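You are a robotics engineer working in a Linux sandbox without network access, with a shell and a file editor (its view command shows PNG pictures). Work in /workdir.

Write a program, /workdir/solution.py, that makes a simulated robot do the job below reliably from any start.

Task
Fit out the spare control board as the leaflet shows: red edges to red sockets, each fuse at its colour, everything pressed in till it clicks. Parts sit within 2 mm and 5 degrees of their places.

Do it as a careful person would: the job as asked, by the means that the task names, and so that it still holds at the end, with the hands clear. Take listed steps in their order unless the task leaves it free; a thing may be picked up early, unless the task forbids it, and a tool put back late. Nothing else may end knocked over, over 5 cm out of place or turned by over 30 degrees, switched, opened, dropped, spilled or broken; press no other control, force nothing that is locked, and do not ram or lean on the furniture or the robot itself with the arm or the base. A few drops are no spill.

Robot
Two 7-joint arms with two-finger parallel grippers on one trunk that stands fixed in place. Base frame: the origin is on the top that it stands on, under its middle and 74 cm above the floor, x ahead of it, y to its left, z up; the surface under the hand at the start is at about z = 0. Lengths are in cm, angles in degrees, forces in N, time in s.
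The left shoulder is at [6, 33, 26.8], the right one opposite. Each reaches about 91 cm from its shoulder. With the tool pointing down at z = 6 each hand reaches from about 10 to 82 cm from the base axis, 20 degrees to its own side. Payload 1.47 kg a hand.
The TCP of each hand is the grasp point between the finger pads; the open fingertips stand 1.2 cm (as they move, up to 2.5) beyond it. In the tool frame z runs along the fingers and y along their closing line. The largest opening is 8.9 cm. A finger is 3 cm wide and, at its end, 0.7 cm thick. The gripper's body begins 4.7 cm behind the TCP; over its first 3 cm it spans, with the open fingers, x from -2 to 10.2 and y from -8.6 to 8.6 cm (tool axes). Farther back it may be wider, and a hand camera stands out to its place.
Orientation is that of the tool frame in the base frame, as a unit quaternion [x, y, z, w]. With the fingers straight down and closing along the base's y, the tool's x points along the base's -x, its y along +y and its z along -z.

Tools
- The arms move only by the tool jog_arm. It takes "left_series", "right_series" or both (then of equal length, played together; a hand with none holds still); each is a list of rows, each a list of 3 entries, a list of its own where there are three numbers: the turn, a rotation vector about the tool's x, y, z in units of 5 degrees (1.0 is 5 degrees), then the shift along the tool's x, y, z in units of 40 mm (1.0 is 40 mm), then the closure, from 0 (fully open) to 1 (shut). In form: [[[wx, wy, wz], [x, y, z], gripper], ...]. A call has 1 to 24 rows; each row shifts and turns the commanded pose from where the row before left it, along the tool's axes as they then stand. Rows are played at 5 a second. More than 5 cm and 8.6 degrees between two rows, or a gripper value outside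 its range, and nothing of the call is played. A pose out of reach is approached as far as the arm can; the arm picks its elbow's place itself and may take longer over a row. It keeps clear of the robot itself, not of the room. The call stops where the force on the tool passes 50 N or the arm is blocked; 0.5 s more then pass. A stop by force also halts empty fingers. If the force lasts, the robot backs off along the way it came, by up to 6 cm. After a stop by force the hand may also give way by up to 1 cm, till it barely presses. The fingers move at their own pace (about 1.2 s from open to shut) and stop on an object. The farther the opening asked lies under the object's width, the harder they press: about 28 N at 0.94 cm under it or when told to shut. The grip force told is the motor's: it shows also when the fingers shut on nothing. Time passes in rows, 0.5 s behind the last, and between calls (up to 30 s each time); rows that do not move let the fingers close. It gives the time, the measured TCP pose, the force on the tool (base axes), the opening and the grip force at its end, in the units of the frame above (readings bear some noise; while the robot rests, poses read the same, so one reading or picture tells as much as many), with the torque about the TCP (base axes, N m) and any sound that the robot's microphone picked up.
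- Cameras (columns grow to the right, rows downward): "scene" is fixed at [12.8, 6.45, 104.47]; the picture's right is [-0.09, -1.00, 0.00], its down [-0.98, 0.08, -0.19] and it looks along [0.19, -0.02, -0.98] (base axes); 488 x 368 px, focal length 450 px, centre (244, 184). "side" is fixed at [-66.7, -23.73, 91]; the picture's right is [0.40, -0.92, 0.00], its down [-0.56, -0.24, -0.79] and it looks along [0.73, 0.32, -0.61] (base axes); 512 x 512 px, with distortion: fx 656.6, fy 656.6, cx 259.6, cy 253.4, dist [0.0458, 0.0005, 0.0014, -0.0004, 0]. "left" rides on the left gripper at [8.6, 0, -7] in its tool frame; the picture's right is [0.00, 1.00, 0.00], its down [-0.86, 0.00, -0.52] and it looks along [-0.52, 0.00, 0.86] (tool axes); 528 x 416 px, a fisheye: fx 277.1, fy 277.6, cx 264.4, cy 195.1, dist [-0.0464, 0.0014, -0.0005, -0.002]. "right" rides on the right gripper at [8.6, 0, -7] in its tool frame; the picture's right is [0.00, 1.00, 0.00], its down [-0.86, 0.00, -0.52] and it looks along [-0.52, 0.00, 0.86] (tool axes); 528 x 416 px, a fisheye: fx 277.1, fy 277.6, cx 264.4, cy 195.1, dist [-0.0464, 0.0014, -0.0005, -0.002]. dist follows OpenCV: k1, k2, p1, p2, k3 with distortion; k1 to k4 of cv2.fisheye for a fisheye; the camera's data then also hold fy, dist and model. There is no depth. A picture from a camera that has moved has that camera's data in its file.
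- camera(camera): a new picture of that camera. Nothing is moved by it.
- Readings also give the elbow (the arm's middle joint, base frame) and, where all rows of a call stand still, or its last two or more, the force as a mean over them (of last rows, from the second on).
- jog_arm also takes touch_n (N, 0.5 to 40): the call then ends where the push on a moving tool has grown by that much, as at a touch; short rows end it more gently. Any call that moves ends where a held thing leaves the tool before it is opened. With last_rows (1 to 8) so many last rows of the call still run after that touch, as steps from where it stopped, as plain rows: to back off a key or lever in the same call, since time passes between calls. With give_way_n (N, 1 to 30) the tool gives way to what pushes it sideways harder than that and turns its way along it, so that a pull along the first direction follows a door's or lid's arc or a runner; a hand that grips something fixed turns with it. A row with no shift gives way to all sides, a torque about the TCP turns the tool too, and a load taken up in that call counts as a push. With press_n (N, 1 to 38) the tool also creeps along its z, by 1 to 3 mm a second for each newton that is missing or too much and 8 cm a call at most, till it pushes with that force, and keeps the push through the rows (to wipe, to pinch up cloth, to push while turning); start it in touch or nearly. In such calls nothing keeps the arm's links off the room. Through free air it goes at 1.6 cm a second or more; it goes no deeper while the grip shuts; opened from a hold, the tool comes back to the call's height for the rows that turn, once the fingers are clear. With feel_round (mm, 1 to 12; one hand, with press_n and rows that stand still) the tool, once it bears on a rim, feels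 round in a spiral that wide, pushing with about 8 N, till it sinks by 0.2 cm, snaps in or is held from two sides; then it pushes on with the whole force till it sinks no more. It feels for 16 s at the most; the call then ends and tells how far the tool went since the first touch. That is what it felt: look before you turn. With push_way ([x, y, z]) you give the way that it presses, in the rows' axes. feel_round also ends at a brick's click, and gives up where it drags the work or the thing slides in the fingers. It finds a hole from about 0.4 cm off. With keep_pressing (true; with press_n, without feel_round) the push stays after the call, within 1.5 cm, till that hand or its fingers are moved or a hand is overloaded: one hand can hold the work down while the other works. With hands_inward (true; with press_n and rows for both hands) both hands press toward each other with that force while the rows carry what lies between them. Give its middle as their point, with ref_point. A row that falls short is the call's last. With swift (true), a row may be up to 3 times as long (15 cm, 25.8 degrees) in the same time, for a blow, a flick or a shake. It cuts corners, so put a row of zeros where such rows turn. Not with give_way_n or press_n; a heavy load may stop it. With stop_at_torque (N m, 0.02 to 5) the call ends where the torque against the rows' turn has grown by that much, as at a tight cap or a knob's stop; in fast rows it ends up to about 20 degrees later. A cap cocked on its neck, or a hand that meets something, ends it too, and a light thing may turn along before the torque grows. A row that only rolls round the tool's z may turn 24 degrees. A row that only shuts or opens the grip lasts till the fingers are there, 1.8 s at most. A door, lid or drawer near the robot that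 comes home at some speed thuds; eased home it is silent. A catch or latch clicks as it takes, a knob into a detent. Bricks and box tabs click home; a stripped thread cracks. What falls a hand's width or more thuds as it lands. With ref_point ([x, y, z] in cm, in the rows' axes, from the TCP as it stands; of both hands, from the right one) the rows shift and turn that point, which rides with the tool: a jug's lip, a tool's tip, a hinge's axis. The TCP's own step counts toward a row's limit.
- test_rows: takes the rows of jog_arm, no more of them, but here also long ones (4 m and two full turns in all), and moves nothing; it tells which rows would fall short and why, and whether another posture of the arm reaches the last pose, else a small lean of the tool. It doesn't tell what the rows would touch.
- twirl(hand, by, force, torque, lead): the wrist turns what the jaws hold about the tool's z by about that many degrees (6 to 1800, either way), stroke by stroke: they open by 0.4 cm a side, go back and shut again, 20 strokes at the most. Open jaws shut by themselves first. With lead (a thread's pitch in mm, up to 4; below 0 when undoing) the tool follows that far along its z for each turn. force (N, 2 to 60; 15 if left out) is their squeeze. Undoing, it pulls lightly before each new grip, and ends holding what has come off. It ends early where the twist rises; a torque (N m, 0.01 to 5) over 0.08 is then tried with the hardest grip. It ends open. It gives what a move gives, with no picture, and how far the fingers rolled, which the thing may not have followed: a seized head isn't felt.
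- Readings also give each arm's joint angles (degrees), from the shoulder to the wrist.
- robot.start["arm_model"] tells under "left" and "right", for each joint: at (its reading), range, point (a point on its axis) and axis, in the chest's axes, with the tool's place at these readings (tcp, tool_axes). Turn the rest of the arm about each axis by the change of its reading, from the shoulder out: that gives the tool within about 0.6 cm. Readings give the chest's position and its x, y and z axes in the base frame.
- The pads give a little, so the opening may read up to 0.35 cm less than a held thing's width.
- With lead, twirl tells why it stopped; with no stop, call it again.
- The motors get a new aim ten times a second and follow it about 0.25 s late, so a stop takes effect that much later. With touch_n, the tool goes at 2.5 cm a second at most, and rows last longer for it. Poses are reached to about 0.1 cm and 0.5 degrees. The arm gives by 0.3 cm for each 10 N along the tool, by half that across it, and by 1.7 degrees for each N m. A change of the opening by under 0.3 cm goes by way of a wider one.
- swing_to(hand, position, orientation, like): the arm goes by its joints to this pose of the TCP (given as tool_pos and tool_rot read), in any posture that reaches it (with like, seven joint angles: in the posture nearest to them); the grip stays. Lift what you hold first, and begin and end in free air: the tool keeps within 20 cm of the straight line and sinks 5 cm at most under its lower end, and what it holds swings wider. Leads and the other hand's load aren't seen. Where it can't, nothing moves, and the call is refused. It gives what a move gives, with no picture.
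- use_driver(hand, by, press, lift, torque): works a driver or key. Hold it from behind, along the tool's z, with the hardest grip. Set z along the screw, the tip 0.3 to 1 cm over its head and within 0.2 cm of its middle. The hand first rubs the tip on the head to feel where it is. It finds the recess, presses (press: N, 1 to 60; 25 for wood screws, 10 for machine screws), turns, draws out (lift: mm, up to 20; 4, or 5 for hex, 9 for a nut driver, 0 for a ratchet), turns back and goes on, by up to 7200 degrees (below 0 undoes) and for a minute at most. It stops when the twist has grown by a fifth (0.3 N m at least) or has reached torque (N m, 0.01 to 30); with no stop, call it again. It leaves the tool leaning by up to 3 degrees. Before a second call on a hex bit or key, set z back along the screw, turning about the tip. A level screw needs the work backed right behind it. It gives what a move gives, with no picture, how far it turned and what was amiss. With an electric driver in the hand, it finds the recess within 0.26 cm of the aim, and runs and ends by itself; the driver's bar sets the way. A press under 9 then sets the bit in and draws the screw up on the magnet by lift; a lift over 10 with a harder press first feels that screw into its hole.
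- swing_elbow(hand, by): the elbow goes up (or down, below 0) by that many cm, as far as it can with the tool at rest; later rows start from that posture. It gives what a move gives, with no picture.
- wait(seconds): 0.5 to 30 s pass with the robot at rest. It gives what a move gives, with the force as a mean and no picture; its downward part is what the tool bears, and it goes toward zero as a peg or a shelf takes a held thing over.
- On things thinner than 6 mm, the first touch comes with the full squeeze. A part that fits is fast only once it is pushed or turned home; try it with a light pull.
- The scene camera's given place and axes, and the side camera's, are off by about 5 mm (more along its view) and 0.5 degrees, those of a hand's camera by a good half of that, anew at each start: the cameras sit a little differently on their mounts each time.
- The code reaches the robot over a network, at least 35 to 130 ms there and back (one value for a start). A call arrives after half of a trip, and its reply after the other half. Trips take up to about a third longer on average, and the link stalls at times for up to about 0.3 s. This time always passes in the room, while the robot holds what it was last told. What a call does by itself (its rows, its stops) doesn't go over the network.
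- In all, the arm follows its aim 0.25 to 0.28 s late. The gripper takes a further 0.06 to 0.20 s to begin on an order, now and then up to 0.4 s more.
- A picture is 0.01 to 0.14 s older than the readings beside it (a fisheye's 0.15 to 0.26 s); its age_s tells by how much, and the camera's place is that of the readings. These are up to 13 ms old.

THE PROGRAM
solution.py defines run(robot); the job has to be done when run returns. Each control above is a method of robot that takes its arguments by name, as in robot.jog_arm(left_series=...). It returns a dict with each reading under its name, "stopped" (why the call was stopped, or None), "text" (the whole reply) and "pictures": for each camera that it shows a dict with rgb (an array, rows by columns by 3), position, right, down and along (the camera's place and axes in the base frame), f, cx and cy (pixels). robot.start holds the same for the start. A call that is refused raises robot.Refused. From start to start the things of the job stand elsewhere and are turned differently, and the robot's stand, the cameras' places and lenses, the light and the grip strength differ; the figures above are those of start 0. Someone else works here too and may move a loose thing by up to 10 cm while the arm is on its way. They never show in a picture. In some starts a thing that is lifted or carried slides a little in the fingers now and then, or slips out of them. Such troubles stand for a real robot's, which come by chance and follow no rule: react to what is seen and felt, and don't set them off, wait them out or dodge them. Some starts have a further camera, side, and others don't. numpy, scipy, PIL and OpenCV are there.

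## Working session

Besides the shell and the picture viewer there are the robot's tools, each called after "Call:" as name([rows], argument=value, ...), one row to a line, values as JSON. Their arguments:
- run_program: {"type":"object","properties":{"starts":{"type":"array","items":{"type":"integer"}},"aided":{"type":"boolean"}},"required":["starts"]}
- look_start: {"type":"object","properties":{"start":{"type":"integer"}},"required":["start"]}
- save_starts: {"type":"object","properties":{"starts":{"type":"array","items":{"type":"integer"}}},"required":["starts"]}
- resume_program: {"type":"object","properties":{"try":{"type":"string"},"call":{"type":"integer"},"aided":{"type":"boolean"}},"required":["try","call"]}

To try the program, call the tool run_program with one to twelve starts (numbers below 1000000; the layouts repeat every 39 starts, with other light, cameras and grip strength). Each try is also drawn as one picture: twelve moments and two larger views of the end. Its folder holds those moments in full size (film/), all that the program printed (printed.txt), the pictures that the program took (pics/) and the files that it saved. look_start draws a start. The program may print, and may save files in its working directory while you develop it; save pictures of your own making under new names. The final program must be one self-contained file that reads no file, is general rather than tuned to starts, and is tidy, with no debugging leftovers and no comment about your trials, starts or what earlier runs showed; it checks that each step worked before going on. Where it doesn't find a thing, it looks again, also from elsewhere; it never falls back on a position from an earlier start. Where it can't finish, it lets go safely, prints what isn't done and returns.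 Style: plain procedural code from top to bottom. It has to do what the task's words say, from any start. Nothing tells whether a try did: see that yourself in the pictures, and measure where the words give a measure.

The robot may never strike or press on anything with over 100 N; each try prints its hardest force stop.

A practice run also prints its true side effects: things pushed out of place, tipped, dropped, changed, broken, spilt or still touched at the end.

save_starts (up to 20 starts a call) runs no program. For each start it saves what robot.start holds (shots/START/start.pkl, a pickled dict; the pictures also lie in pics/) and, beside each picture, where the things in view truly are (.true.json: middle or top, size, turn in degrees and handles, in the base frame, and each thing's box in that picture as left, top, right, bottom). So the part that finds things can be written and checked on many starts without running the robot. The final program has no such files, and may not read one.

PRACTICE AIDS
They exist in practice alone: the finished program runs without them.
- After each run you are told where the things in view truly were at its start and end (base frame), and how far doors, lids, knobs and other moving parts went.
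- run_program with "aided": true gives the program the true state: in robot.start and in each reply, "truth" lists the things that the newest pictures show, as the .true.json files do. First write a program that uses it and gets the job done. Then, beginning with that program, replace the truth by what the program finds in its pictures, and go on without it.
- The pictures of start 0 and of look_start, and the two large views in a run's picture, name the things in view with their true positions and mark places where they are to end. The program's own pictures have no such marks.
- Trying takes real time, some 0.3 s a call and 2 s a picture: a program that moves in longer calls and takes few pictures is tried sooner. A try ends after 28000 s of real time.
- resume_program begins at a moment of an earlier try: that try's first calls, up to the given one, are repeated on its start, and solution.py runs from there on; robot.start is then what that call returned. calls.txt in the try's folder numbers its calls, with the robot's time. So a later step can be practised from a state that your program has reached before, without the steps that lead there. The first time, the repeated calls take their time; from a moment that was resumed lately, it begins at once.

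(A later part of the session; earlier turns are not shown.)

```bash
cd /workdir && cat src/search.py src/parts.py
```

```text
# ---------------------------------------------------------------- finding the board, the leaflet and the holders

def tint_of(rgb):
    """Warm-cold and green-purple shares of a colour; shadows leave them as they are."""
    red, green, blue = np.moveaxis(np.log(rgb + 0.04), -1, 0)
    return np.stack([red - blue, 2.5 * (green - (red + blue) / 2)], -1).astype(np.float32)


BENCH_TINT, GREY_TINT, PAPER_TINT = tint_of(TABLE_COLOUR), np.float32([0.08, 0]), np.float32([0.28, 0.05])
PANEL = frame(turn("x", 55), [0, -9.65, 0])


def near_tint(view, tint, spread):
    return np.exp(-(((view["tint"] - tint) / spread) ** 2).sum(-1) ** 2).astype(np.float32)


def open_view(view):
    """1 where the robot's own parts leave the view free."""
    if "open" not in view:
        height, width = view["usable"].shape
        along = sample_rays(view, 0.5)
        hidden = np.zeros(along.shape[1:], bool)
        for model, T in view["fingers"]:
            hidden |= cast(model, T, view, (0, 0, width, height), 0.5)[1] >= 0
        for centre, radius in zip(apply(inverse(view["camera"]), view["robot"][:, :3]), view["robot"][:, 3]):
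            if centre @ centre > (radius + 1) ** 2:
                hidden |= np.tensordot(centre.astype(np.float32), along, 1) > np.sqrt(centre @ centre - radius ** 2)
        hidden = cv2.dilate(hidden.astype(np.uint8), np.ones((5, 5), np.uint8))
        view["open"] = view["usable"] * (1 - cv2.resize(hidden, (width, height)))
    return view["open"]


def sampled(view, image, points):
    """The image's values where the view shows these points (rows, columns, 3), else 0."""
    local = apply(inverse(view["camera"]), points)
    pixels = np.where(local[..., 2:] > 1, project(view["lens"], local), -9).astype(np.float32)
    return cv2.remap(np.asarray(image, np.float32), pixels, None, cv2.INTER_LINEAR)


def grid(*axes):
    return np.stack(np.meshgrid(*axes, indexing="ij"), -1)


def find_plates(views, height, zones, evidence, count):
    """The likeliest poses, up to a half turn, of a plate made of nested rectangles (half sizes, outermost first).

    evidence gives, for a view, a picture with one layer for each zone.
    """
    cell = 0.7
    points = grid(np.arange(-25, 90, cell), np.arange(-70, 80, cell), [height])[:, :, 0]
    layers, seen = 0, 0.3
    for view in views:
        toward = view["camera"][:3, 3] - points
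        weight = np.maximum(toward[..., 2], 0) * (40 / np.linalg.norm(toward, axis=-1)) ** 3 / 40
        layers = layers + sampled(view, evidence(view) * open_view(view)[..., None], points) * weight[..., None]
        seen = seen + sampled(view, open_view(view), points) * weight
    layers = (layers / seen[..., None]).astype(np.float32)
    offsets = grid(*[np.arange(-20, 21) * cell] * 2)
    yaws, scores = np.arange(0, 180, 5), []
    for yaw in yaws:
        inside = [(np.abs(offsets @ turn("z", yaw)[:2, :2]) < zone).all(-1) for zone in zones] + [False]
        scores.append(sum(cv2.filter2D(layers[..., i], -1, np.float32(inside[i] & ~np.bool_(inside[i + 1])))
                          for i in range(len(zones))) / inside[0].sum())
    scores, found = np.array(scores), []
    for _ in range(count):
        k, i, j = np.unravel_index(scores.argmax(), scores.shape)
        found.append((frame(turn("z", yaws[k]), points[i, j] * [1, 1, 0]), scores[k, i, j]))
        scores[:, np.linalg.norm(points - points[i, j], axis=-1) < 10] = -1
    return found


def fit_flat(model, T, views, screens=()):
    """Fits a thing that lies flat on the bench; gives its pose and the share of the contrast that it explains."""
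    levels = [(ROUGH, 5), (MEDIUM, 3)]
    T, results, _ = fit(model, T, views, levels, (T, firmness_of([3, 3, 0.01], [0.02, 0.02, 10])), screens)
    return T, 1 - sum(r["cost"] for r in results) / sum(r["plain"] for r in results) if results else 0


def best_views(views, T, count):
    """Those views that show the surroundings of this pose largest."""
    points = apply(T, grid([-7, 0, 7], [-4, 0, 4], [1.0])[:, :, 0])
    sizes = [sampled(view, open_view(view), points).mean() ** 2 * (view["camera"][2, 3] * view["lens"]["f"][0] ** 2)
             / np.linalg.norm(view["camera"][:3, 3] - T[:3, 3]) ** 3 for view in views]
    return [views[i] for i in np.argsort(sizes)[::-1][:count] if sizes[i] > 0.2 * max(sizes)]


def board_evidence(view):
    bench, grey = near_tint(view, BENCH_TINT, 0.2), near_tint(view, GREY_TINT, 0.2)
    green = np.clip((view["tint"][..., 1] - view["tint"][..., 0]) * 3, 0, 1)
    return np.dstack([(bench - green) / 2, grey - bench, 2 * green - bench])


def find_board(views):
    (T, score), = find_plates(views, 1.3, [(11.5, 8), (10, 6.6), (8.2, 5.2)], board_evidence, 1)
    if score < 0.15:
        return None
    views = best_views(views, T, 2)
    fits = sorted((fit_flat(MODELS["board"], T @ frame(turn("z", yaw)), views) for yaw in (0, 180)), key=lambda f: -f[1])
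    trace("board", score, fits)
    return fits[0][0] if fits[0][1] > max(0.2, fits[1][1] + 0.04) else None


def find_leaflet(views):
    """Shifts and turns the leaflet's slanting panel, behind the board, till it covers paper and no bench."""
    spots = grid(np.arange(-22.5, 23, 1.0), [-1.5, -0.5, 0.5, 1.5, 4, 7, 10, 13, 16], [0.0]).reshape(-1, 3)
    inside = (np.abs(spots[:, 0]) < 21) & (spots[:, 1] > 0)
    spots = np.where(spots[:, 1:2] > 0, apply(PANEL, spots), spots + PANEL[:3, 3])
    layers = [(near_tint(view, PAPER_TINT, 0.17) - near_tint(view, BENCH_TINT, 0.2)) * open_view(view) for view in views]
    T = state["board"] @ frame(None, [0, 31, 0])
    for step, count in ((2.0, 6), (0.6, 3), (0.2, 2)):
        steps = grid(*[np.arange(-count, count + 1) * step] * 3).reshape(-1, 3)
        poses = np.array([T @ frame(turn("z", 2 * yaw), [x, y, 0]) for x, y, yaw in steps])
        points = spots @ poses[:, :3, :3].transpose(0, 2, 1) + poses[:, None, :3, 3]
        paper = sum(sampled(view, blur(layer, 1 + step), points) for view, layer in zip(views, layers))
        T = poses[np.argmax(paper @ np.where(inside, 0.5, -1))]
    return T


def holder_evidence(view):
    bench, grey = near_tint(view, BENCH_TINT, 0.2), near_tint(view, GREY_TINT, 0.14)
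    return np.dstack([(bench - grey) / 2, 2 * grey - 1 - bench])


def find_holders(views):
    holders = []
    for T, score in find_plates(views, 0.5, [(10, 7), (8.5, 5.5)], holder_evidence, 2):
        if score > 0.15:
            near = best_views(views, T, 2)
            fits = [(kind, *fit_flat(MODELS[kind], T @ frame(turn("z", yaw)), near))
                    for kind in ("driver holder", "module holder") for yaw in (0, 180)]
            trace("holder", score, fits)
            kind, pose, _ = max(fits, key=lambda f: f[2])
            holders.append({"kind": kind, "pose": pose})
    return holders
# ---------------------------------------------------------------- finding and recognising the parts

KEY_COLOURS = {"axis driver": "blue", "extruder driver": "gold", "red fuse": "red", "blue fuse": "sky",
               "yellow fuse": "yellow", "terminal block": "green", "radio module": "red", "host module": "purple",
               "fan bridge": "orange"}
HUES = sorted(set(KEY_COLOURS.values()))
CELL = 0.4
LEAFLET_PANEL = make_model([("paper", -21.3, 21.3, -0.3, 33, -0.6, 0.1)])


def radius_of(kind):
    return np.linalg.norm(np.subtract(*MODELS[kind]["bounds"])) / 2


def centre_of(part):
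    return apply(part["pose"], middle_of(MODELS[part["kind"]]))


def scenery(without=()):
    """(model, pose) of the board, the holders and the parts that are known and not in a hand."""
    things = [thing for thing in state["holders"] + state["parts"] if not any(thing is other for other in without)]
    return [(MODELS["board"], state["board"])] + [(MODELS[thing["kind"]], thing["pose"]) for thing in things]


def study(view):
    """Marks in the view what neither the bench nor a known thing explains: in all, then by hue.

    Also notes which pixels can be judged, and how the view would look without the strange things.
    """
    height, width = view["usable"].shape
    albedo, depth = np.tile(np.float32(TABLE_COLOUR), (height, width, 1)), np.full((height, width), FAR)
    large = np.zeros((height, width), np.uint8)
    for model, T in scenery():
        window = window_round(view, apply(T, bounding_corners(model)), 12)
        if window is not None:
            area = np.s_[window[1]:window[3], window[0]:window[2]]
            reach, number = cast(model, T, view, window, 1)[:2]
            nearer = reach < depth[area]
            large[area] |= nearer & (model is MODELS["fan bridge"] or model is MODELS["host module"])
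            depth[area][nearer], albedo[area][nearer] = reach[nearer], model["colours"][model["material"][number[nearer]]]
    on_thing = (depth < FAR)[..., None]
    vivid = 1.22 * tint_of(albedo) + on_thing * GREY_TINT
    dull = np.where(on_thing, GREY_TINT, 0.95 * BENCH_TINT)
    kernel = cv2.getStructuringElement(cv2.MORPH_ELLIPSE, (2 * int(2.5 + 25 / view["camera"][2, 3]) + 1,) * 2)
    excess = np.zeros((height, width), np.float32)
    for angle in np.arange(12) * np.pi / 6:
        way = np.float32([np.cos(angle), np.sin(angle)])
        excess = np.maximum(excess, view["tint"] @ way - cv2.dilate(np.maximum(vivid @ way, dull @ way), kernel))
    strange = np.clip((excess - 0.12 - 0.15 * (np.linalg.norm(vivid - dull, axis=-1) > 0.3)) / 0.15, 0, 1).astype(np.float32)
    strange *= 1 - cv2.dilate(large, np.ones((3, 3), np.uint8))
    colour = view["tint"] - GREY_TINT
    strength = np.linalg.norm(colour, axis=-1) + 1e-6
    layers = [strange]
    for hue in HUES:
        match = colour @ np.float32(unit(tint_of(np.array(COLOURS[hue])))) / strength
        layers.append(strange * np.clip((match - 0.88) / 0.07, 0, 1) * np.clip((strength - 0.3) / 0.3, 0, 1))
    panel = cast(LEAFLET_PANEL, state["leaflet"] @ PANEL, view, (0, 0, width, height), 0.5)[1] >= 0
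    panel = cv2.resize(cv2.dilate(panel.astype(np.uint8), np.ones((3, 3), np.uint8)), (width, height))
    view["strange"], view["judged"] = np.dstack(layers), open_view(view) * (1 - panel)
    plain = (1 - strange) * view["judged"] + 1e-4
    light, dark = (cv2.blur(image.sum(2) * plain, (81, 81)) for image in (view["rgb"], albedo))
    shade = np.clip(view["rgb"].sum(2) / albedo.sum(2) * dark / light, 0.6, 1.15)
    view["ground"] = albedo * (light / dark * (shade + strange * (1 - shade)))[..., None]


def support_height(points):
    """Height of the bench, a holder's plate or the board under these points."""
    height = np.zeros(points.shape[:-1])
    plates = [(holder["pose"], (8.5, 5.5), PLATE_TOP) for holder in state["holders"]]
    for T, half, top in plates + [(state["board"], (10, 6.6), PLATE_TOP), (state["board"], (8.2, 5.2), PCB_TOP)]:
        height[(np.abs(apply(inverse(T), points)[..., :2]) < half).all(-1)] = top
    return height


def clear_map():
    """Starts a new map of the bench, in the board's axes, of the things that are not yet recognised."""
    points = apply(state["board"], grid(np.arange(-56, 54, CELL), np.arange(-35, 39, CELL), [0.0])[:, :, 0])
    inside = (np.abs(apply(inverse(state["leaflet"]), points)[..., :2]) > (21.5, 10)).any(-1)
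    for centre in [np.zeros(3)] + [state["arms"][hand]["points"][0] for hand in HANDS]:
        inside &= np.linalg.norm((points - centre)[..., :2], axis=-1) > 6.6
    points[..., 2] = support_height(points) + 0.7
    state["map"] = {"points": points, "inside": inside, "weight": np.zeros(inside.shape),
                    "layers": np.zeros(inside.shape + (1 + len(HUES),), np.float32)}


def update_map(views):
    chart = state["map"]
    total, weights = 0, 0
    for view in views:
        study(view)
        toward = view["camera"][:3, 3] - chart["points"]
        distance = np.linalg.norm(toward, axis=-1)
        weight = sampled(view, view["judged"], chart["points"]) * (toward[..., 2] / distance) ** 3 * (30 / distance) ** 2
        weight *= chart["inside"] * (toward[..., 2] > 0.42 * distance)
        seen = np.dstack([sampled(view, layer, chart["points"]) for layer in cv2.split(view["strange"])])
        total, weights = total + seen * weight[..., None], weights + weight
    kept = np.where(weights > 0, 0.4 * np.minimum(chart["weight"], 1.0), chart["weight"])
    chart["layers"] = np.float32((total + chart["layers"] * kept[..., None]) / (weights + kept + 1e-9)[..., None])
    chart["weight"] = weights + kept


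def map_peaks(layer, sigma, least):
    """Points (n, 3) and heights of the layer's peaks, after smoothing by sigma (cm); highest first."""
    smooth = blur(np.ascontiguousarray(layer), sigma / CELL)
    size = 2 * int(1 + 1.5 * sigma / CELL) + 1
    peaks = (smooth >= cv2.dilate(smooth, np.ones((size, size), np.uint8))) & (smooth > least)
    order = np.argsort(-smooth[peaks])
    return state["map"]["points"][peaks][order], smooth[peaks][order]


def hue_layer(layers, kind):
    return layers[..., 1 + HUES.index(KEY_COLOURS[kind])]


def strange_middle(views, kind, near):
    """The point near this one round which all the views show most of something of this kind."""
    size = radius_of(kind)
    step = size / 6
    steps = np.arange(-12, 13) * step
    points = grid(near[0] + steps, near[1] + steps, np.arange(0, 5.5, step))
    flat, filled = points.reshape(len(steps), -1, 3), 1.0
    for view in views:
        unlike = np.clip(np.abs(view["rgb"] - view["ground"]).sum(2) / view["ground"].sum(2) * 4 - 0.5, 0, 1)
        image = 0.7 * np.maximum(view["strange"][..., 0], unlike) + 0.3 * hue_layer(view["strange"], kind)
        image = np.where(view["judged"] > 0, image, 0.3)
        filled = np.minimum(filled, sampled(view, image, flat))
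    filled = gaussian_filter(filled.reshape(points.shape[:3]), 2.8, mode="constant")
    filled *= np.exp(-((points - near)[..., :2] ** 2).sum(-1) / (2 * (1.3 * size) ** 2))
    return points.reshape(-1, 3)[filled.argmax()]


def tilting(way, onto):
    """The shortest turn that takes one direction onto another."""
    axis = np.cross(way, onto)
    angle = np.degrees(np.arctan2(np.linalg.norm(axis), np.dot(way, onto)))
    return turn(axis if np.linalg.norm(axis) > 1e-6 else "y", angle)


def trial_turns():
    """Orientations that cover all the ways a part may lie, up to a half turn about its own upright."""
    ups = [(0, 0, 1), (0, 0, -1), (1, 0, 0), (0, 1, 0), (1, 0, 1), (0, 1, 1), (1, 0, -1), (0, 1, -1), (1, 1, 0), (1, -1, 0)]
    return [turn("z", yaw) @ tilting(unit(up), UP) for up in ups for yaw in range(0, 360 if any(up[:2]) else 180, 36)]


def share_of(results):
    """How much of the contrast, where the model lies, the model explains."""
    return sum(r["gain"] for r in results) / (sum(r["contrast"] for r in results) + 1e-9)


def seen_tint(model, results, material):
    """Mean tint of the pixels where the model has this material, and how many they are."""
    if material not in model["names"] or not results:
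        return np.zeros(2), 0
    *total, area = sum(r["tints"][model["names"].index(material)] for r in results)
    return np.array(total) / (area + 1e-9) - GREY_TINT, area


def hue_agreement(kind, results):
    """From 0 to 1, how well the part shows its key colour; near 0.5 where little of that is in view."""
    (seen, area), expected = seen_tint(MODELS[kind], results, KEY_COLOURS[kind]), tint_of(np.array(COLOURS[KEY_COLOURS[kind]]))
    along = seen @ unit(expected)
    agreement = (along - np.linalg.norm(seen - along * unit(expected))) / (0.25 * np.linalg.norm(expected))
    doubt = 0.1 * sum(r["tints"][:, 2].sum() for r in results) + 1
    return (np.clip(agreement, 0, 1) * area + doubt / 2) / (area + doubt)


def redness(kind, results):
    """From 0 to 1, how red the part is where its red edge should be."""
    seen, area = seen_tint(MODELS[kind], results, "red")
    return (np.clip(seen @ unit(tint_of(np.array(COLOURS["red"]))), 0, 1) * area + 4) / (area + 10)


def total_cost(kind, T, patches, level):
    model = MODELS[kind]
    results = [compare(model, T, patch, level, False) for patch in patches]
    if not all(results):
        return np.inf
    corners = apply(T, model["centres"][:, None] + (2 * SIGNS - 1) * model["halves"][:, None])
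    sunk = 2 * max(0, (support_height(corners) - corners[..., 2]).max() - 0.3)
    odd = 0.3 * (1 - hue_agreement(kind, results)) + 0.6 * (level in (MEDIUM, FINE)) * (1 - redness(kind, results))
    return sum(r["cost"] for r in results) * (1 + sunk + odd)


HALF_TURN = frame(turn("z", 180))


def recognise(views, near, kind):
    """The pose in which a part of this kind best fits the strange thing near this point."""
    model, middle, reach = MODELS[kind], strange_middle(views, kind, near), 0.9 * radius_of(kind)
    room = make_model([("black", *[-reach, reach] * 3)])
    patches = [patch for patch in (make_patch(view, room, frame(None, middle), 4, scenery()) for view in views) if patch]
    for patch in patches:
        left, top, right, bottom = patch["window"]
        patch["ground"] = patch["view"]["ground"][top:bottom, left:right]
    first = COARSE if reach > 2.5 else ROUGH
    trials = [frame(rot, middle - rot @ middle_of(model)) for rot in trial_turns()]
    for level, rounds, keep in ((first, 0, 45), (first, 2, 16), (first, 5, 6), (ROUGH, 3, 3), (MEDIUM, 4, 3), (FINE, 4, 1)):
        if level == MEDIUM:
            trials += [T @ HALF_TURN for T in trials]
        trials = [refine(model, T, patches, [(level, rounds)])[0] for T in trials]
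        costs = [total_cost(kind, T, patches, level) for T in trials]
        ranked, trials = [trials[i] for i in np.argsort(costs)], []
        trace("ranked", level, (ranked, np.sort(costs)))
        for T in ranked:
            if len(trials) < keep and all(apart(T, other)[1] > 10 for other in trials):
                trials.append(T)
    return trials[0]


def judge(kind, T, views, screens):
    """How well a part in this pose explains the views; lead tells how much redder its red edge is than the other."""
    model = MODELS[kind]
    patches = [patch for patch in (make_patch(view, model, T, 8, screens) for view in views) if patch]
    medium, own, turned = ([r for r in (compare(model, pose, patch, level, False) for patch in patches) if r]
                           for pose, level in ((T, MEDIUM), (T, FINE), (T @ HALF_TURN, FINE)))
    verdict = {"share": share_of(medium), "fine": share_of(own), "hue": hue_agreement(kind, own), "gain": sum(r["gain"] for r in medium),
               "lead": redness(kind, own) - redness(kind, turned)}
    verdict["good"] = verdict["share"] > 0.5 and verdict["fine"] > 0.2 and verdict["lead"] > -0.1
    return verdict
```

```bash
cd /workdir && cp -r src src_ctx7 && cat tmp/g3.py tmp/lab2.py tmp/p1.py tmp/ed.py tmp/fin.py tmp/sm.py; ls runs | tail -5; df -h /workdir | tail -1
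```

```text
exec(open('/workdir/tmp/lab2.py').read())
dg=lambda d:np.r_[d[:3],np.degrees(d[3:])]
def tipoff(h,V):
    v=V[0]; cam=state['camera_in_tool'][h]@state['mount'][h]
    ys=np.arange(-2,2.001,0.02); zs=np.arange(-2,1.5,0.02)
    pts=np.stack(np.meshgrid([1.5],ys,finger_tip(0)+zs,indexing='ij'),-1)[0].transpose(1,0,2)
    px=project(v['lens'],apply(inverse(cam),pts)).astype(np.float32)
    im=np.percentile([cv2.remap(w['rgb'].sum(2),px[...,0],px[...,1],cv2.INTER_LINEAR) for w in V],70,axis=0)
    lo,hi=np.percentile(im,[8,80]); dark=np.clip((hi*0.7+lo*0.3-im)/(0.4*(hi-lo)),0,1)
    rows=(zs>-0.9)&(zs<-0.5); y0=(dark[rows]*ys).sum()/dark[rows].sum()
    cols=np.abs(np.abs(ys-y0)-0.33)<0.15; z0=dark[(zs>-0.6)&(zs<.4)][:,cols].sum(0).mean()*0.02-0.6
    return '%.2f %.2f'%(y0,z0)
def sight(view,levels,anch,k=1):
    view['camera']=view['nominal']@state['mount'][view['name']]
    T,results,H=fit(MODELS['board'],state['board'],[view],levels,(state['board'],anch),())
    ray = T[:3, 3] - view["camera"][:3, 3]; distance = np.linalg.norm(ray)
    spread = (np.linalg.inv(H * 0.02*k + firmness_of(5, 20)) + np.linalg.inv(firmness_of(0.002 * distance, np.array([0.025, 0.025, 0.008]) * distance))/k)
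    spread[:3, :3] += np.outer(ray, ray) * (0.0004 * distance) ** 2
    state["sightings"][view["name"]].append((view["nominal"], inverse(view["camera"]) @ T, np.linalg.inv(spread)))
    return T
if __name__=='__main__':
  for s in map(int,sys.argv[1:]):
    run=f'021_start{s}'; V=[]; A={h:[] for h in HANDS}
    for n in range(1,16):
        v=restore(run,n)
        if v['gap']<0.1: A[v['name']].append(v)
        if v['gap']<0.1 and state.get('board') is not None and np.linalg.norm(v['camera'][:3,3]-state['board'][:3,3])<24: V.append(v)
    restore(run,25)
    show=lambda:print(s,re.sub(' +',' ',' | '.join(f"{h[0]} {dg(difference(state['mount'][h],np.eye(4))).round(2)} tip {tipoff(h,A[h])}" for h in HANDS)),state['board'][:3,3].round(2),'%.2f'%heading(state['board']))
    show()
    for it in range(3):
        state['sightings']={h:[] for h in HANDS}
        Ts=[sight(v,[(MEDIUM,3),(FINE,6)],firmness_of(0.3,1.5),4) for v in V]
        calibrate()
    show()
    print('    tilt res',[np.round(np.degrees(np.linalg.norm(difference(T,state['board'])[3:5])),1).item() for T in Ts])
exec(open('/workdir/tmp/lab.py').read())
def pics(run):
    return [f for f in sorted(glob.glob(f'/workdir/runs/{run}/pics/*.png'),key=lambda f:int(os.path.basename(f).split('_')[0])) if not os.path.basename(f).startswith('000')]
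def restore(run,n):
    d=pickle.load(open(f'/workdir/runs/{run}/v{n:03d}.pkl','rb')); s=int(run.split('start')[1])
    if state.get('run')!=run:
        f=f'/workdir/runs/{run}/start.pkl'
        if os.path.exists(f):
            state.clear(); state.update(readings=pickle.load(open(f,'rb')),random=np.random.default_rng(0),sightings={h:[] for h in HANDS}); state['arms']={h:read_arm_model(h) for h in HANDS}
        else: begin(s)
        state.update(run=run,active='left',setbacks=0,tried=[],hints=[])
    state.update({k:v for k,v in d['state'].items() if v is not None}); state['readings'].update(d['readings'])
    state['tool']={h:tool_pose(h) for h in HANDS}
    pic=dict(d['pic'],rgb=cv2.imread(pics(run)[n-1])[:,:,::-1].copy())
    if state.get('board') is not None: note_obstacles()
    return make_view(d['cam'],pic)
def closest(hand,q,other=None):
    arm=state['arms'][hand]; c=arm_balls(hand,q)[0]; r=arm['radii']; L=arm['links']; out={}
    def g(a,ra,b,rb): 
        d=np.linalg.norm(a[:,None]-b[None],axis=-1)-ra[:,None]-rb[None]; return round(d.min(),1)
    out['trunk']=g(c,r,TRUNK_BALLS[:,:3],TRUNK_BALLS[:,3]); o=state['arms'][other_hand(hand)]['column']; out['ocol']=g(c,r,o[:,:3],o[:,3])
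    o=arm['column']; out['col']=g(c[L>=4],r[L>=4],o[:,:3],o[:,3])
    for n,(a,b) in dict(l1=(L==1,L>=4),l2=(L==2,L>=5),l34=((L==3)|(L==4),L==6)).items(): out[n]=g(c[a],r[a],c[b],r[b])
    out['wall']=[round((box_distance(c,[w])-r).min(),1) for w in state['walls']]
    return out,tool_frames(hand,q)[0][:3,3].round(1)
def restate(run,n):
    d=pickle.load(open(f'/workdir/runs/{run}/v{n:03d}.pkl','rb'))
    state.clear(); state.update(readings=pickle.load(open(f'/workdir/runs/{run}/start.pkl','rb')),random=np.random.default_rng(0),sightings={h:[] for h in HANDS}); state['arms']={h:read_arm_model(h) for h in HANDS}
    state.update(run=run,active=d['cam'],setbacks=0,tried=[],hints=[])
    state.update({k:v for k,v in d['state'].items() if v is not None}); state['readings'].update(d['readings'])
    state['tool']={h:tool_pose(h) for h in HANDS}
    clear_map(); state['map']['weight']+=1; note_obstacles()
def put(hand,q): state['readings'][hand+'_joint angles']=list(q); state['tool'][hand]=tool_frames(hand,q)[0]
exec(open('/workdir/tmp/lab.py').read())
def world(s):
    st=begin(s); th=TRUTH[s]; L=next((t for t in th if t['name']=='leaflet'),None)
    if L is None: return False
    yaw=min((-90,-135),key=lambda y:abs((L['yaw']-y+45)%90-45))
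    state['board']=frame(turn('z',yaw),L['centre'])@frame(None,[0,-30.9,-L['centre'][2]])
    state.update(active='left',setbacks=0,tried=[],hints=[],tool={h:tool_pose(h) for h in HANDS})
    LF=state['board']@frame(None,[0,30.9,0]); globals()['find_leaflet']=lambda v:LF; note_room([])
    fz=list(FUSES.values())
    state['holders']=[dict(kind=t['name'],pose=frame(turn('z',t['yaw']),np.array(t['centre'])*[1,1,0])) for t in th if t['name'].endswith('holder')][:2]
    for t in th:
        k=t['name']
        if k=='blade fuse':
            if not fz: continue
            k=fz.pop()
        if k not in GRIPS: continue
        rot=turn('z',t['yaw'])@turn('x' if 'fuse' in k or s%2 else 'y',t['tilt']*(1 if s%3 else -1))
        T=frame(rot,np.array(t['centre'])-rot@middle_of(MODELS[k]))
        state['parts'].append(dict(kind=k,pose=settled(k,T),seated=False,tilt=t['tilt']))
    clear_map(); state['map']['weight']+=1; note_obstacles()
    state['parking']={h:choose_parking(h) for h in HANDS}
    return True
def desc(part,m):
    if m is None: return 'None'
    ln=lambda T:round(np.degrees(np.arccos(-T[2,2])))*(1 if T[2,0]>0 else -1)
    ds=lambda m:f"{m['hand'][0]} {m['cost']:.1f} g{m['axis']} b{m['bite']:.2f} {apply(m['tool'],[0,0,finger_tip(m['width'])]).round(1)}"
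    if 'taker' in m: return f"HAND {ds(m)} ln {ln(part['pose']@m['tool'])} | {ds(m['taker'])} ln {ln(m['taker']['goal']@m['taker']['tool'])} meet {apply(inverse(state['board']),m['meeting'][:3,3]).round()} {ln(m['meeting']@m['tool'])} {ln(m['meeting']@m['taker']['tool'])}"
    return f"{'FIT' if m['fitting'] else 'down'} {ds(m)} ln {ln(part['pose']@m['tool'])}>{ln(m['goal']@m['tool'])}"
if len(sys.argv)>1 and sys.argv[0].endswith('p1.py'):
  for s in map(int,sys.argv[1:]):
    if not world(s): continue
    print('start',s)
    for kind,place,rim in STEPS:
        c=[p for p in loose_parts() if p['kind']==kind]
        if not c: continue
        part=c[0]
        for i in range(3):
            t=time.time(); part2,m=plan_move(part,place)
            if m is None or 'taker' in m or not m['fitting'] or m['cost']>3:
                print(re.sub(r' +',' ',f"{s} {kind} {part['tilt']} {apply(inverse(state['board']),centre_of(part)).round()[:2]} {desc(part,m)} {time.time()-t:.0f}s"),flush=True)
            if m is None: forget(part); break
            m=m.get('taker',m); part['pose']=m['goal']
            if m['fitting']: part['seated']=True; break
def sub(f,a,b,n=1):
    s=open(f'/workdir/src/{f}.py').read(); assert s.count(a)>=1,(f,a); open(f'/workdir/src/{f}.py','w').write(s.replace(a,b) if n==0 else s.replace(a,b,n))
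def redef(f,name,text):
    import re
    s=open(f'/workdir/src/{f}.py').read(); m=re.search(r'^def %s\(.*?(?=^\S|\Z)'%name,s,re.S|re.M); assert m,name
    open(f'/workdir/src/{f}.py','w').write(s[:m.start()]+(text.strip('\n')+'\n\n\n' if text else '')+s[m.end():])
import sys,re,glob,numpy as np
P=[(x,2.5,2.9) for x in (-5.7,-3.6,-1.5,.6,2.7)]+[(6.2,y,2.655) for y in(-.8,-2.4,-4)]+[(6.3,2.7,2.695),(1.7,-2.6,2.51),(-3.9,-2.6,2.85),(-1.5,2.5,3.57)]
P=np.array(P)
for d in sorted(glob.glob('/workdir/runs/'+sys.argv[1]+'_start*'),key=lambda d:int(d.split('start')[1])):
    R={}; pushed=[]
    for l in open(d+'/log.txt'):
        if l.startswith('PLAN'): pushed=[]
        if 'pushed tool' in l: pushed.append([float(x) for x in l.split('[')[1].split()[:3]])
        m=re.match(r'SEATED\? (\w+) \w+ \[(.*?)\].*err (-?\d+),(-?\d+),(-?\d+) tilt \d+/(\d+)',l)
        if m:
            t=np.array(m[2].split(),float)-np.array([m[3],m[4],m[5]],float)/100
            i=11 if m[1]=='fan' else np.linalg.norm(P[:11]-t,axis=1).argmin(); R[i]=(t-P[i],m[6],pushed[-2:])
    off=np.median([R[i][0] for i in R if i in(0,1,2,3,4,8,9,10)],0)
    print(d.split('start')[1],' '.join('%d:%d,%d,%d%s'%(i,*np.round(100*(R[i][0]-off)),'/'+R[i][1] if int(R[i][1])>1 else '')+('f' if R[i][2] and R[i][2][0][2]>.3 else '') for i in sorted(R)))
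import sys,re,glob
# one line per attempt
for d in sorted(glob.glob('/workdir/runs/'+sys.argv[1]+'_start*'),key=lambda d:int(d.split('start')[1])):
    if len(sys.argv)>2 and d.split('start')[1] not in sys.argv[2:]: continue
    L=open(d+'/log.txt').read().splitlines(); out=[]; cur=None
    for i,l in enumerate(L):
        if l.startswith('PLAN'):
            m=re.match(r'PLAN (\w+) (\w+).*?(None|HAND|FIT|down) ?(\w)?',l); cur=f"{i}:{m[1][:4]} {m[3][0]}{m[4] or ''} "; out.append(cur)
        elif not out: continue
        elif 'over seat' in l: out[-1]+='o'
        elif 'HEARD' in l: out[-1]+={'snap':'!','pop':'(pop)'}.get(l.split('HEARD ')[1].split()[0],'('+l.split('HEARD ')[1].split()[0]+')')
        elif l.startswith('SEATED'): out[-1]+='S'
        elif 'refit' in l and 'bad' in l: out[-1]+='b'
        elif 'identify' in l: out[-1]+='I' if 'GOOD' in l else 'i'
        elif l.startswith('MOVED') and '-69.0' not in l: out[-1]+='M'
        elif l.startswith('REFUSED'): out[-1]+='R'
        elif 'Traceback' in l: out[-1]+='CRASH'
        if 'left the tool' in l and out: out[-1]+='(slip)'
    out=[re.sub(r'(.)\1{3,}',lambda m:f'{m[1]}x{len(m[0])}',o) for o in out]
    out=[re.sub(r'[iI]{5,}',lambda m:f'[{len(m[0])}id]',o) for o in out]
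    print(d.split('/')[-1],' | '.join(out))
021_start2
021_start28
021_start36
021_start5
021_start7
/dev/vda        252G  2.2G   79G   3% /
```

```bash
cd /workdir && cat tmp/ins2.py; cat tmp/lab.py; python tmp/fin.py 021
```

```text
import sys,re,glob,numpy as np
for d in sorted(glob.glob('/workdir/runs/'+sys.argv[1]+'_start*'),key=lambda d:int(d.split('start')[1])):
    L=open(d+'/log.txt').read().splitlines(); cur=''; out=''
    for i,l in enumerate(L+['PLAN x y']):
        if l.startswith('PLAN'):
            if '>' in out and re.search(sys.argv[2],cur): print(d.split('start')[1],cur,out[-170:])
            g=re.findall(r'(left|right) cost [\d.]+ grip (\d),(\d).*?lean (-?\d+)(?: -> (-?\d+))?',l); cur=f"{i} {l[5:9]} "+(f"{'H'*(len(g)-1)}{g[-1][1]}{g[-1][2]} ln{g[-1][4] or g[-1][3]}" if g else ''); out=''; last=''
        v=lambda:','.join('%d'%round(100*float(x)) for x in l.split('[')[1].split()[:3])
        if 'held change' in l: m=re.search(r'now \[err (\S+) tilt (\S+)\]',l); e=f"e{m[1]} {m[2]}" if m else 'e?'
        if 'at grasp' in l: last=v()
        if 'HEARD snap' in l: out+='!'
        if 'pushed' in l:
            out+=(' | '+e if last else '')+' >'+v(); last=''
        m=re.match(r'SEATED\? (\w+) \w+ \[(.*?)\].*err (-?\d+),(-?\d+),(-?\d+) tilt \d+/(\d+)',l)
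        if m:
            t=float(m[2].split()[0]); x=min((-5.7,-3.6,-1.5,.6,2.7,6.2,1.7,-3.9),key=lambda x:abs(x-t))
            out+=' S %d true %d'%(100*(t-x),100*(t-x)-int(m[3]))
import os; os.environ['OMP_NUM_THREADS']=os.environ['OPENBLAS_NUM_THREADS']='1'
import sys,glob,pickle,time,json,re
for f in 'head geom models arm motion vision views search parts grasp plan finding job'.split():
    if os.path.exists(f'/workdir/src/{f}.py'): exec(compile(open(f'/workdir/src/{f}.py').read(),f,'exec'))
cv2.setNumThreads(1)
np.set_printoptions(precision=3,suppress=True,linewidth=200)
def trace(*a): pass
def deg(d): return np.r_[d[:3],np.degrees(d[3:])]
TRUTH=pickle.load(open('/workdir/tmp/truth.pkl','rb'))
def begin(s):
    st=pickle.load(open(f'/workdir/shots/{s%39 if not os.path.exists(f"/workdir/shots/{s}") else s}/start.pkl','rb')); state.clear()
    state.update(readings=dict(st),random=np.random.default_rng(0),mount={h:np.eye(4) for h in HANDS},held={h:None for h in HANDS},sightings={h:[] for h in HANDS},parts=[],holders=[])
    state['arms']={h:read_arm_model(h) for h in HANDS}
    state['camera_in_tool']={h:inverse(tool_pose(h))@camera_frame(st['pictures'][h]) for h in HANDS}
    return st
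def load(f,mount=False):
    d=pickle.load(open(f,'rb')); c=d['cam']
    state['readings'][c+'_finger_gap']=d['gap']
    if 'readings' in d: state['readings'].update(d['readings'])
    else:
        for h in HANDS: state['readings'][h+'_joint angles']=[0,0,0,0,0,0,0]
    if mount: state['mount']=d['mount']
    state['camera_in_tool']=d['cit']
    v=make_view(c,d['pic']); v['file']=f; v['d']=d; return v
def show(model,T,patch,size=None):
    r=compare(model,T,patch,FINE,False) if patch else None
    if r is None: return (np.zeros((size,size*2,3),np.uint8))
    im=patch_layer(patch,1,2)[0]
    syn=blur((r['cover']@r['colours']+(1-r['cover'].sum(2))[...,None]*r['behind']).astype(np.float32),.62)*r['mask']
    o=np.hstack([im,syn])
    o=(np.clip(o,0,1)**.8*255).astype(np.uint8)[:,:,::-1]
    if size:
        k=size/max(im.shape[:2]); o=cv2.resize(o,None,fx=k,fy=k,interpolation=cv2.INTER_CUBIC)[:size,:2*size]
        o=cv2.copyMakeBorder(o,0,size-o.shape[0],0,2*size-o.shape[1],0)
    return o
def sheet(ims,cols,out='/workdir/tmp/a.png'):
    ims=list(ims)
    while len(ims)%cols: ims.append(ims[0]*0)
    cv2.imwrite(out,np.vstack([np.hstack(ims[i:i+cols]) for i in range(0,len(ims),cols)]))
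def u8(a): return (np.clip(a if a.ndim==3 else np.dstack([a]*3),0,1)*255).astype(np.uint8)[:,:,::-1].copy()
def scatter(xs,ys,size=420,label=''):
    im=np.full((size,size,3),255,np.uint8); xs=np.array(xs,float); ys=np.array(ys,float)
    f=lambda v:(v-v.min())/(np.ptp(v)+1e-9)*(size-40)+20
    for x,y in zip(f(xs),f(ys)): cv2.circle(im,(int(x),int(size-y)),2,(200,0,0),-1)
    cv2.putText(im,'%s x %.1f..%.1f y %.1f..%.1f'%(label,xs.min(),xs.max(),ys.min(),ys.max()),(4,12),0,.42,(0,0,0)); return im
2 0:3,-2,-1f 1:6,-2,0 2:0,6,0 3:-5,0,0 4:-3,0,0f 5:-5,0,-4f 6:-5,3,-4f 7:-4,8,-4f 8:-2,2,1 9:0,1,0f 10:9,-1,6f 11:0,6,13f
5 0:-4,1,0 1:-2,1,0 2:1,-1,0 3:2,-1,0 4:4,-2,1 5:-7,3,-4f 6:0,-1,-6f 7:-7,-3,-6f 8:5,-1,0 9:-3,7,0f 10:-1,1,-5f 11:0,-1,14
7 0:0,1,-1 1:0,1,0 2:20,0,10f 3:0,0,0 4:0,-1,0 5:9,-1,-5f 6:-2,-2,4/4f 7:-12,-2,-5f 8:0,-1,1 9:-1,-1,-1f 10:-2,1,5f 11:0,1,13
12 0:0,-1,0f 1:0,0,0 2:0,0,0 3:20,1,10f 4:-20,11,9f 5:-9,1,-5f 6:-10,1,4f 7:11,1,-6f 8:0,1,-1 9:1,0,8/4f 10:1,0,-5f 11:0,0,13
14 0:-4,-1,0f 1:-2,0,0 2:0,0,0 3:2,1,0 4:4,1,0 5:-5,6,-5f 6:2,4,-5f 7:-5,1,-5f 8:5,3,1 9:0,-6,-1f 10:0,0,-5f 11:0,0,13f
19 0:0,2,0 1:0,2,0 2:0,0,0 3:0,-1,0 4:-1,0,-1 5:-12,-3,-6f 6:-13,-3,-6f 7:-3,-3,4/2f 8:0,-2,0 9:-2,0,-2f 10:-2,2,-6f 11:0,2,13
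28 0:-1,-1,0 1:0,-1,1 2:-1,0,0 3:0,0,1 4:19,11,10 5:10,3,-6f 6:11,2,4f 7:12,2,4/2f 8:-1,3,0f 9:1,11,-1f 10:1,-1,-5f 11:-1,0,13
36 0:-19,-1,7 1:-3,-1,-1f 2:-2,-1,-1 3:2,0,-1f 4:16,0,10f 5:-8,5,-5f 6:-7,-5,-5f 7:-7,-1,-5f 8:3,2,1 9:5,1,-1/2f 10:-2,1,3f 11:-2,-1,12f
```

```bash
cd /workdir && python tmp/ins2.py 021 'axis|extr' | sed 's/  */ /g' | cut -c1-170; head -3 runs/021_start5/calls.txt
```

```text
2 128 axis 10 ln-5 | e5,17,3 3/3 >-5,9,44! >-2,-10,-13 S 8 true 2
2 164 axis H11 ln0 ! | e-2,10,0 1/1 >0,-9,13 S -2 true 5
2 326 axis H11 ln0 ! | e-11,3,11 0/2 >0,-13,12 S -2 true 0
2 492 axis H11 ln-5 | e-2,11,-7 1/2 >-4,3,9! >-12,-5,-1 S -1 true -5
2 546 extr 11 ln5 | e-2,6,1 1/1 >-6,-3,61! >1,-19,9 S 0 true -3
5 60 axis 10 ln5 ! | e2,1,0 0/0 >4,4,-5 S 4 true -7
5 98 axis 11 ln0 ! | e11,-3,6 1/1 >-3,2,-2 S 0 true -6
5 136 axis 11 ln0 ! | e8,1,3 1/1 >-3,0,-2 S 2 true -2
5 185 axis H11 ln0 ! | e-7,-3,10 0/1 >-2,1,-3 S -2 true -2
5 255 extr 11 ln-15 ! | e14,-5,6 3/1 >12,4,-2 S -6 true 0
7 94 axis 10 ln0 | e-2,6,2 4/7 >0,2,9! >3,2,-3 S 0 true 2
7 140 axis 11 ln-25 ! | e4,-2,-2 0/3 >-2,-4,0 S 7 true 2
7 179 axis 11 ln-15 | e-6,3,-5 0/2 >4,6,53! >15,2,-5 S 14 true 21
7 220 axis 11 ln-15 ! | e-3,0,0 1/0 >-11,-1,-2 S 5 true 2
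7 258 extr 11 ln-35 | e-2,5,1 1/1 >3,4,2! >-1,2,-6 S 11 true 1
12 67 axis 10 ln-1 | e5,42,28 1/4 >-8,-8,80! >-2,16,27 S 3 true -1
12 111 axis 11 ln35 ! | e6,3,-7 3/6 >3,-4,-3 S 2 true -1
12 172 axis 11 ln35 | e-5,5,1 0/6 >5,-2,7 >1,0,-1 | e3,0,-1 0/6 >-3,-4,8 >-7,0,1 | e-6,5,2 1/6 >-9,1,9! >-13,2,-2 S -1 true -2
12 291 axis 11 ln-25 | e-3,4,2 1/0 >8,2,56! >18,1,5 S 10 true 18
12 676 extr H11 ln-15 | e15,9,-4 2/2 >-1,1,57! >-12,3,3 S -9 true -22
14 59 axis 10 ln-5 | e2,2,-4 1/0 >0,1,42! >-2,-13,-13 S 0 true -5
14 101 axis 11 ln-5 | e7,-3,7 2/1 >-3,4,6! >-7,-1,-6 S 1 true -2
14 144 axis H11 ln0 ! | e-7,4,10 0/1 >2,-6,7 S -6 true -1
14 201 axis H11 ln0 ! | e-6,3,16 0/1 >6,-3,5 S -4 true 1
14 262 extr 11 ln0 | e7,1,7 0/0 >-6,5,6! >-11,1,-3 S -1 true 2
19 66 axis 10 ln-15 | e-1,-9,2 1/1 >-4,-1,6! >-2,2,-6 S 7 true 6
19 108 axis 11 ln5 ! | e0,-6,0 0/1 >4,6,-1 S 7 true 6
19 148 axis 11 ln0 | e2,-4,3 0/1 >-9,-2,6! >-4,4,-5 S 3 true 6
19 191 axis 11 ln-15 | e-20,-8,3 0/1 >1,2,3! >-5,6,-7 S -1 true 5
19 235 extr 11 ln0 | e-20,-3,2 0/0 >5,5,9! >-1,3,-1 S -5 true 4
28 63 axis 10 ln0 ! | e1,0,1 0/1 >-3,3,4 S -4 true -4
28 105 axis 11 ln-25 ! | e6,5,1 0/1 >4,3,1 S 2 true -3
28 148 axis 11 ln35 ! | e4,-4,-4 2/3 >1,0,4 S 2 true -4
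28 191 axis 11 ln0 ! | e-1,-4,3 0/0 >-4,0,3 S 0 true -4
28 229 extr 11 ln-25 8/9 >-2,6,19 >-23,3,-2 | e-56,-5,-12 12/24 >0,12,66 >8,-5,6 | e-7,-3,-6 8/14 >3,-4,0 >-16,-5,-14 | e-21,-9,-11 2/13 >-1,2,-6 >-31,7,-28 | e-51,1,-23 
28 344 extr 11 ln-25 ! | e4,-8,1 1/0 >3,3,11 S 25 true 15
36 58 axis 11 ln-5 | e4,1,0 0/0 >-7,-8,9! >-8,-8,5 S -22 true -26
36 100 axis 11 ln0 | e-5,0,3 1/0 >-4,0,56 >-25,29,-4 | e-11,-4,-3 1/1 >-6,-4,50 >-18,8,-5 | e-11,6,-5 1/0 >-5,-11,50! >-21,-23,-9 S -6 true -10
36 165 axis 11 ln0 ! | e9,-1,-4 0/1 >11,10,3 S -7 true -9
36 203 axis H11 ln0 | e-10,4,18 0/1 >-4,-1,55! >2,2,1 S -9 true -5
36 263 extr 11 ln-7 | e-4,3,-7 0/1 >-1,5,53 >29,7,-10 | e-9,-1,-11 3/2 >-3,2,48! >21,-18,-3 S 2 true 9
1 1.8 s jog_arm
2 2.6 s camera
3 4.4 s jog_arm
```

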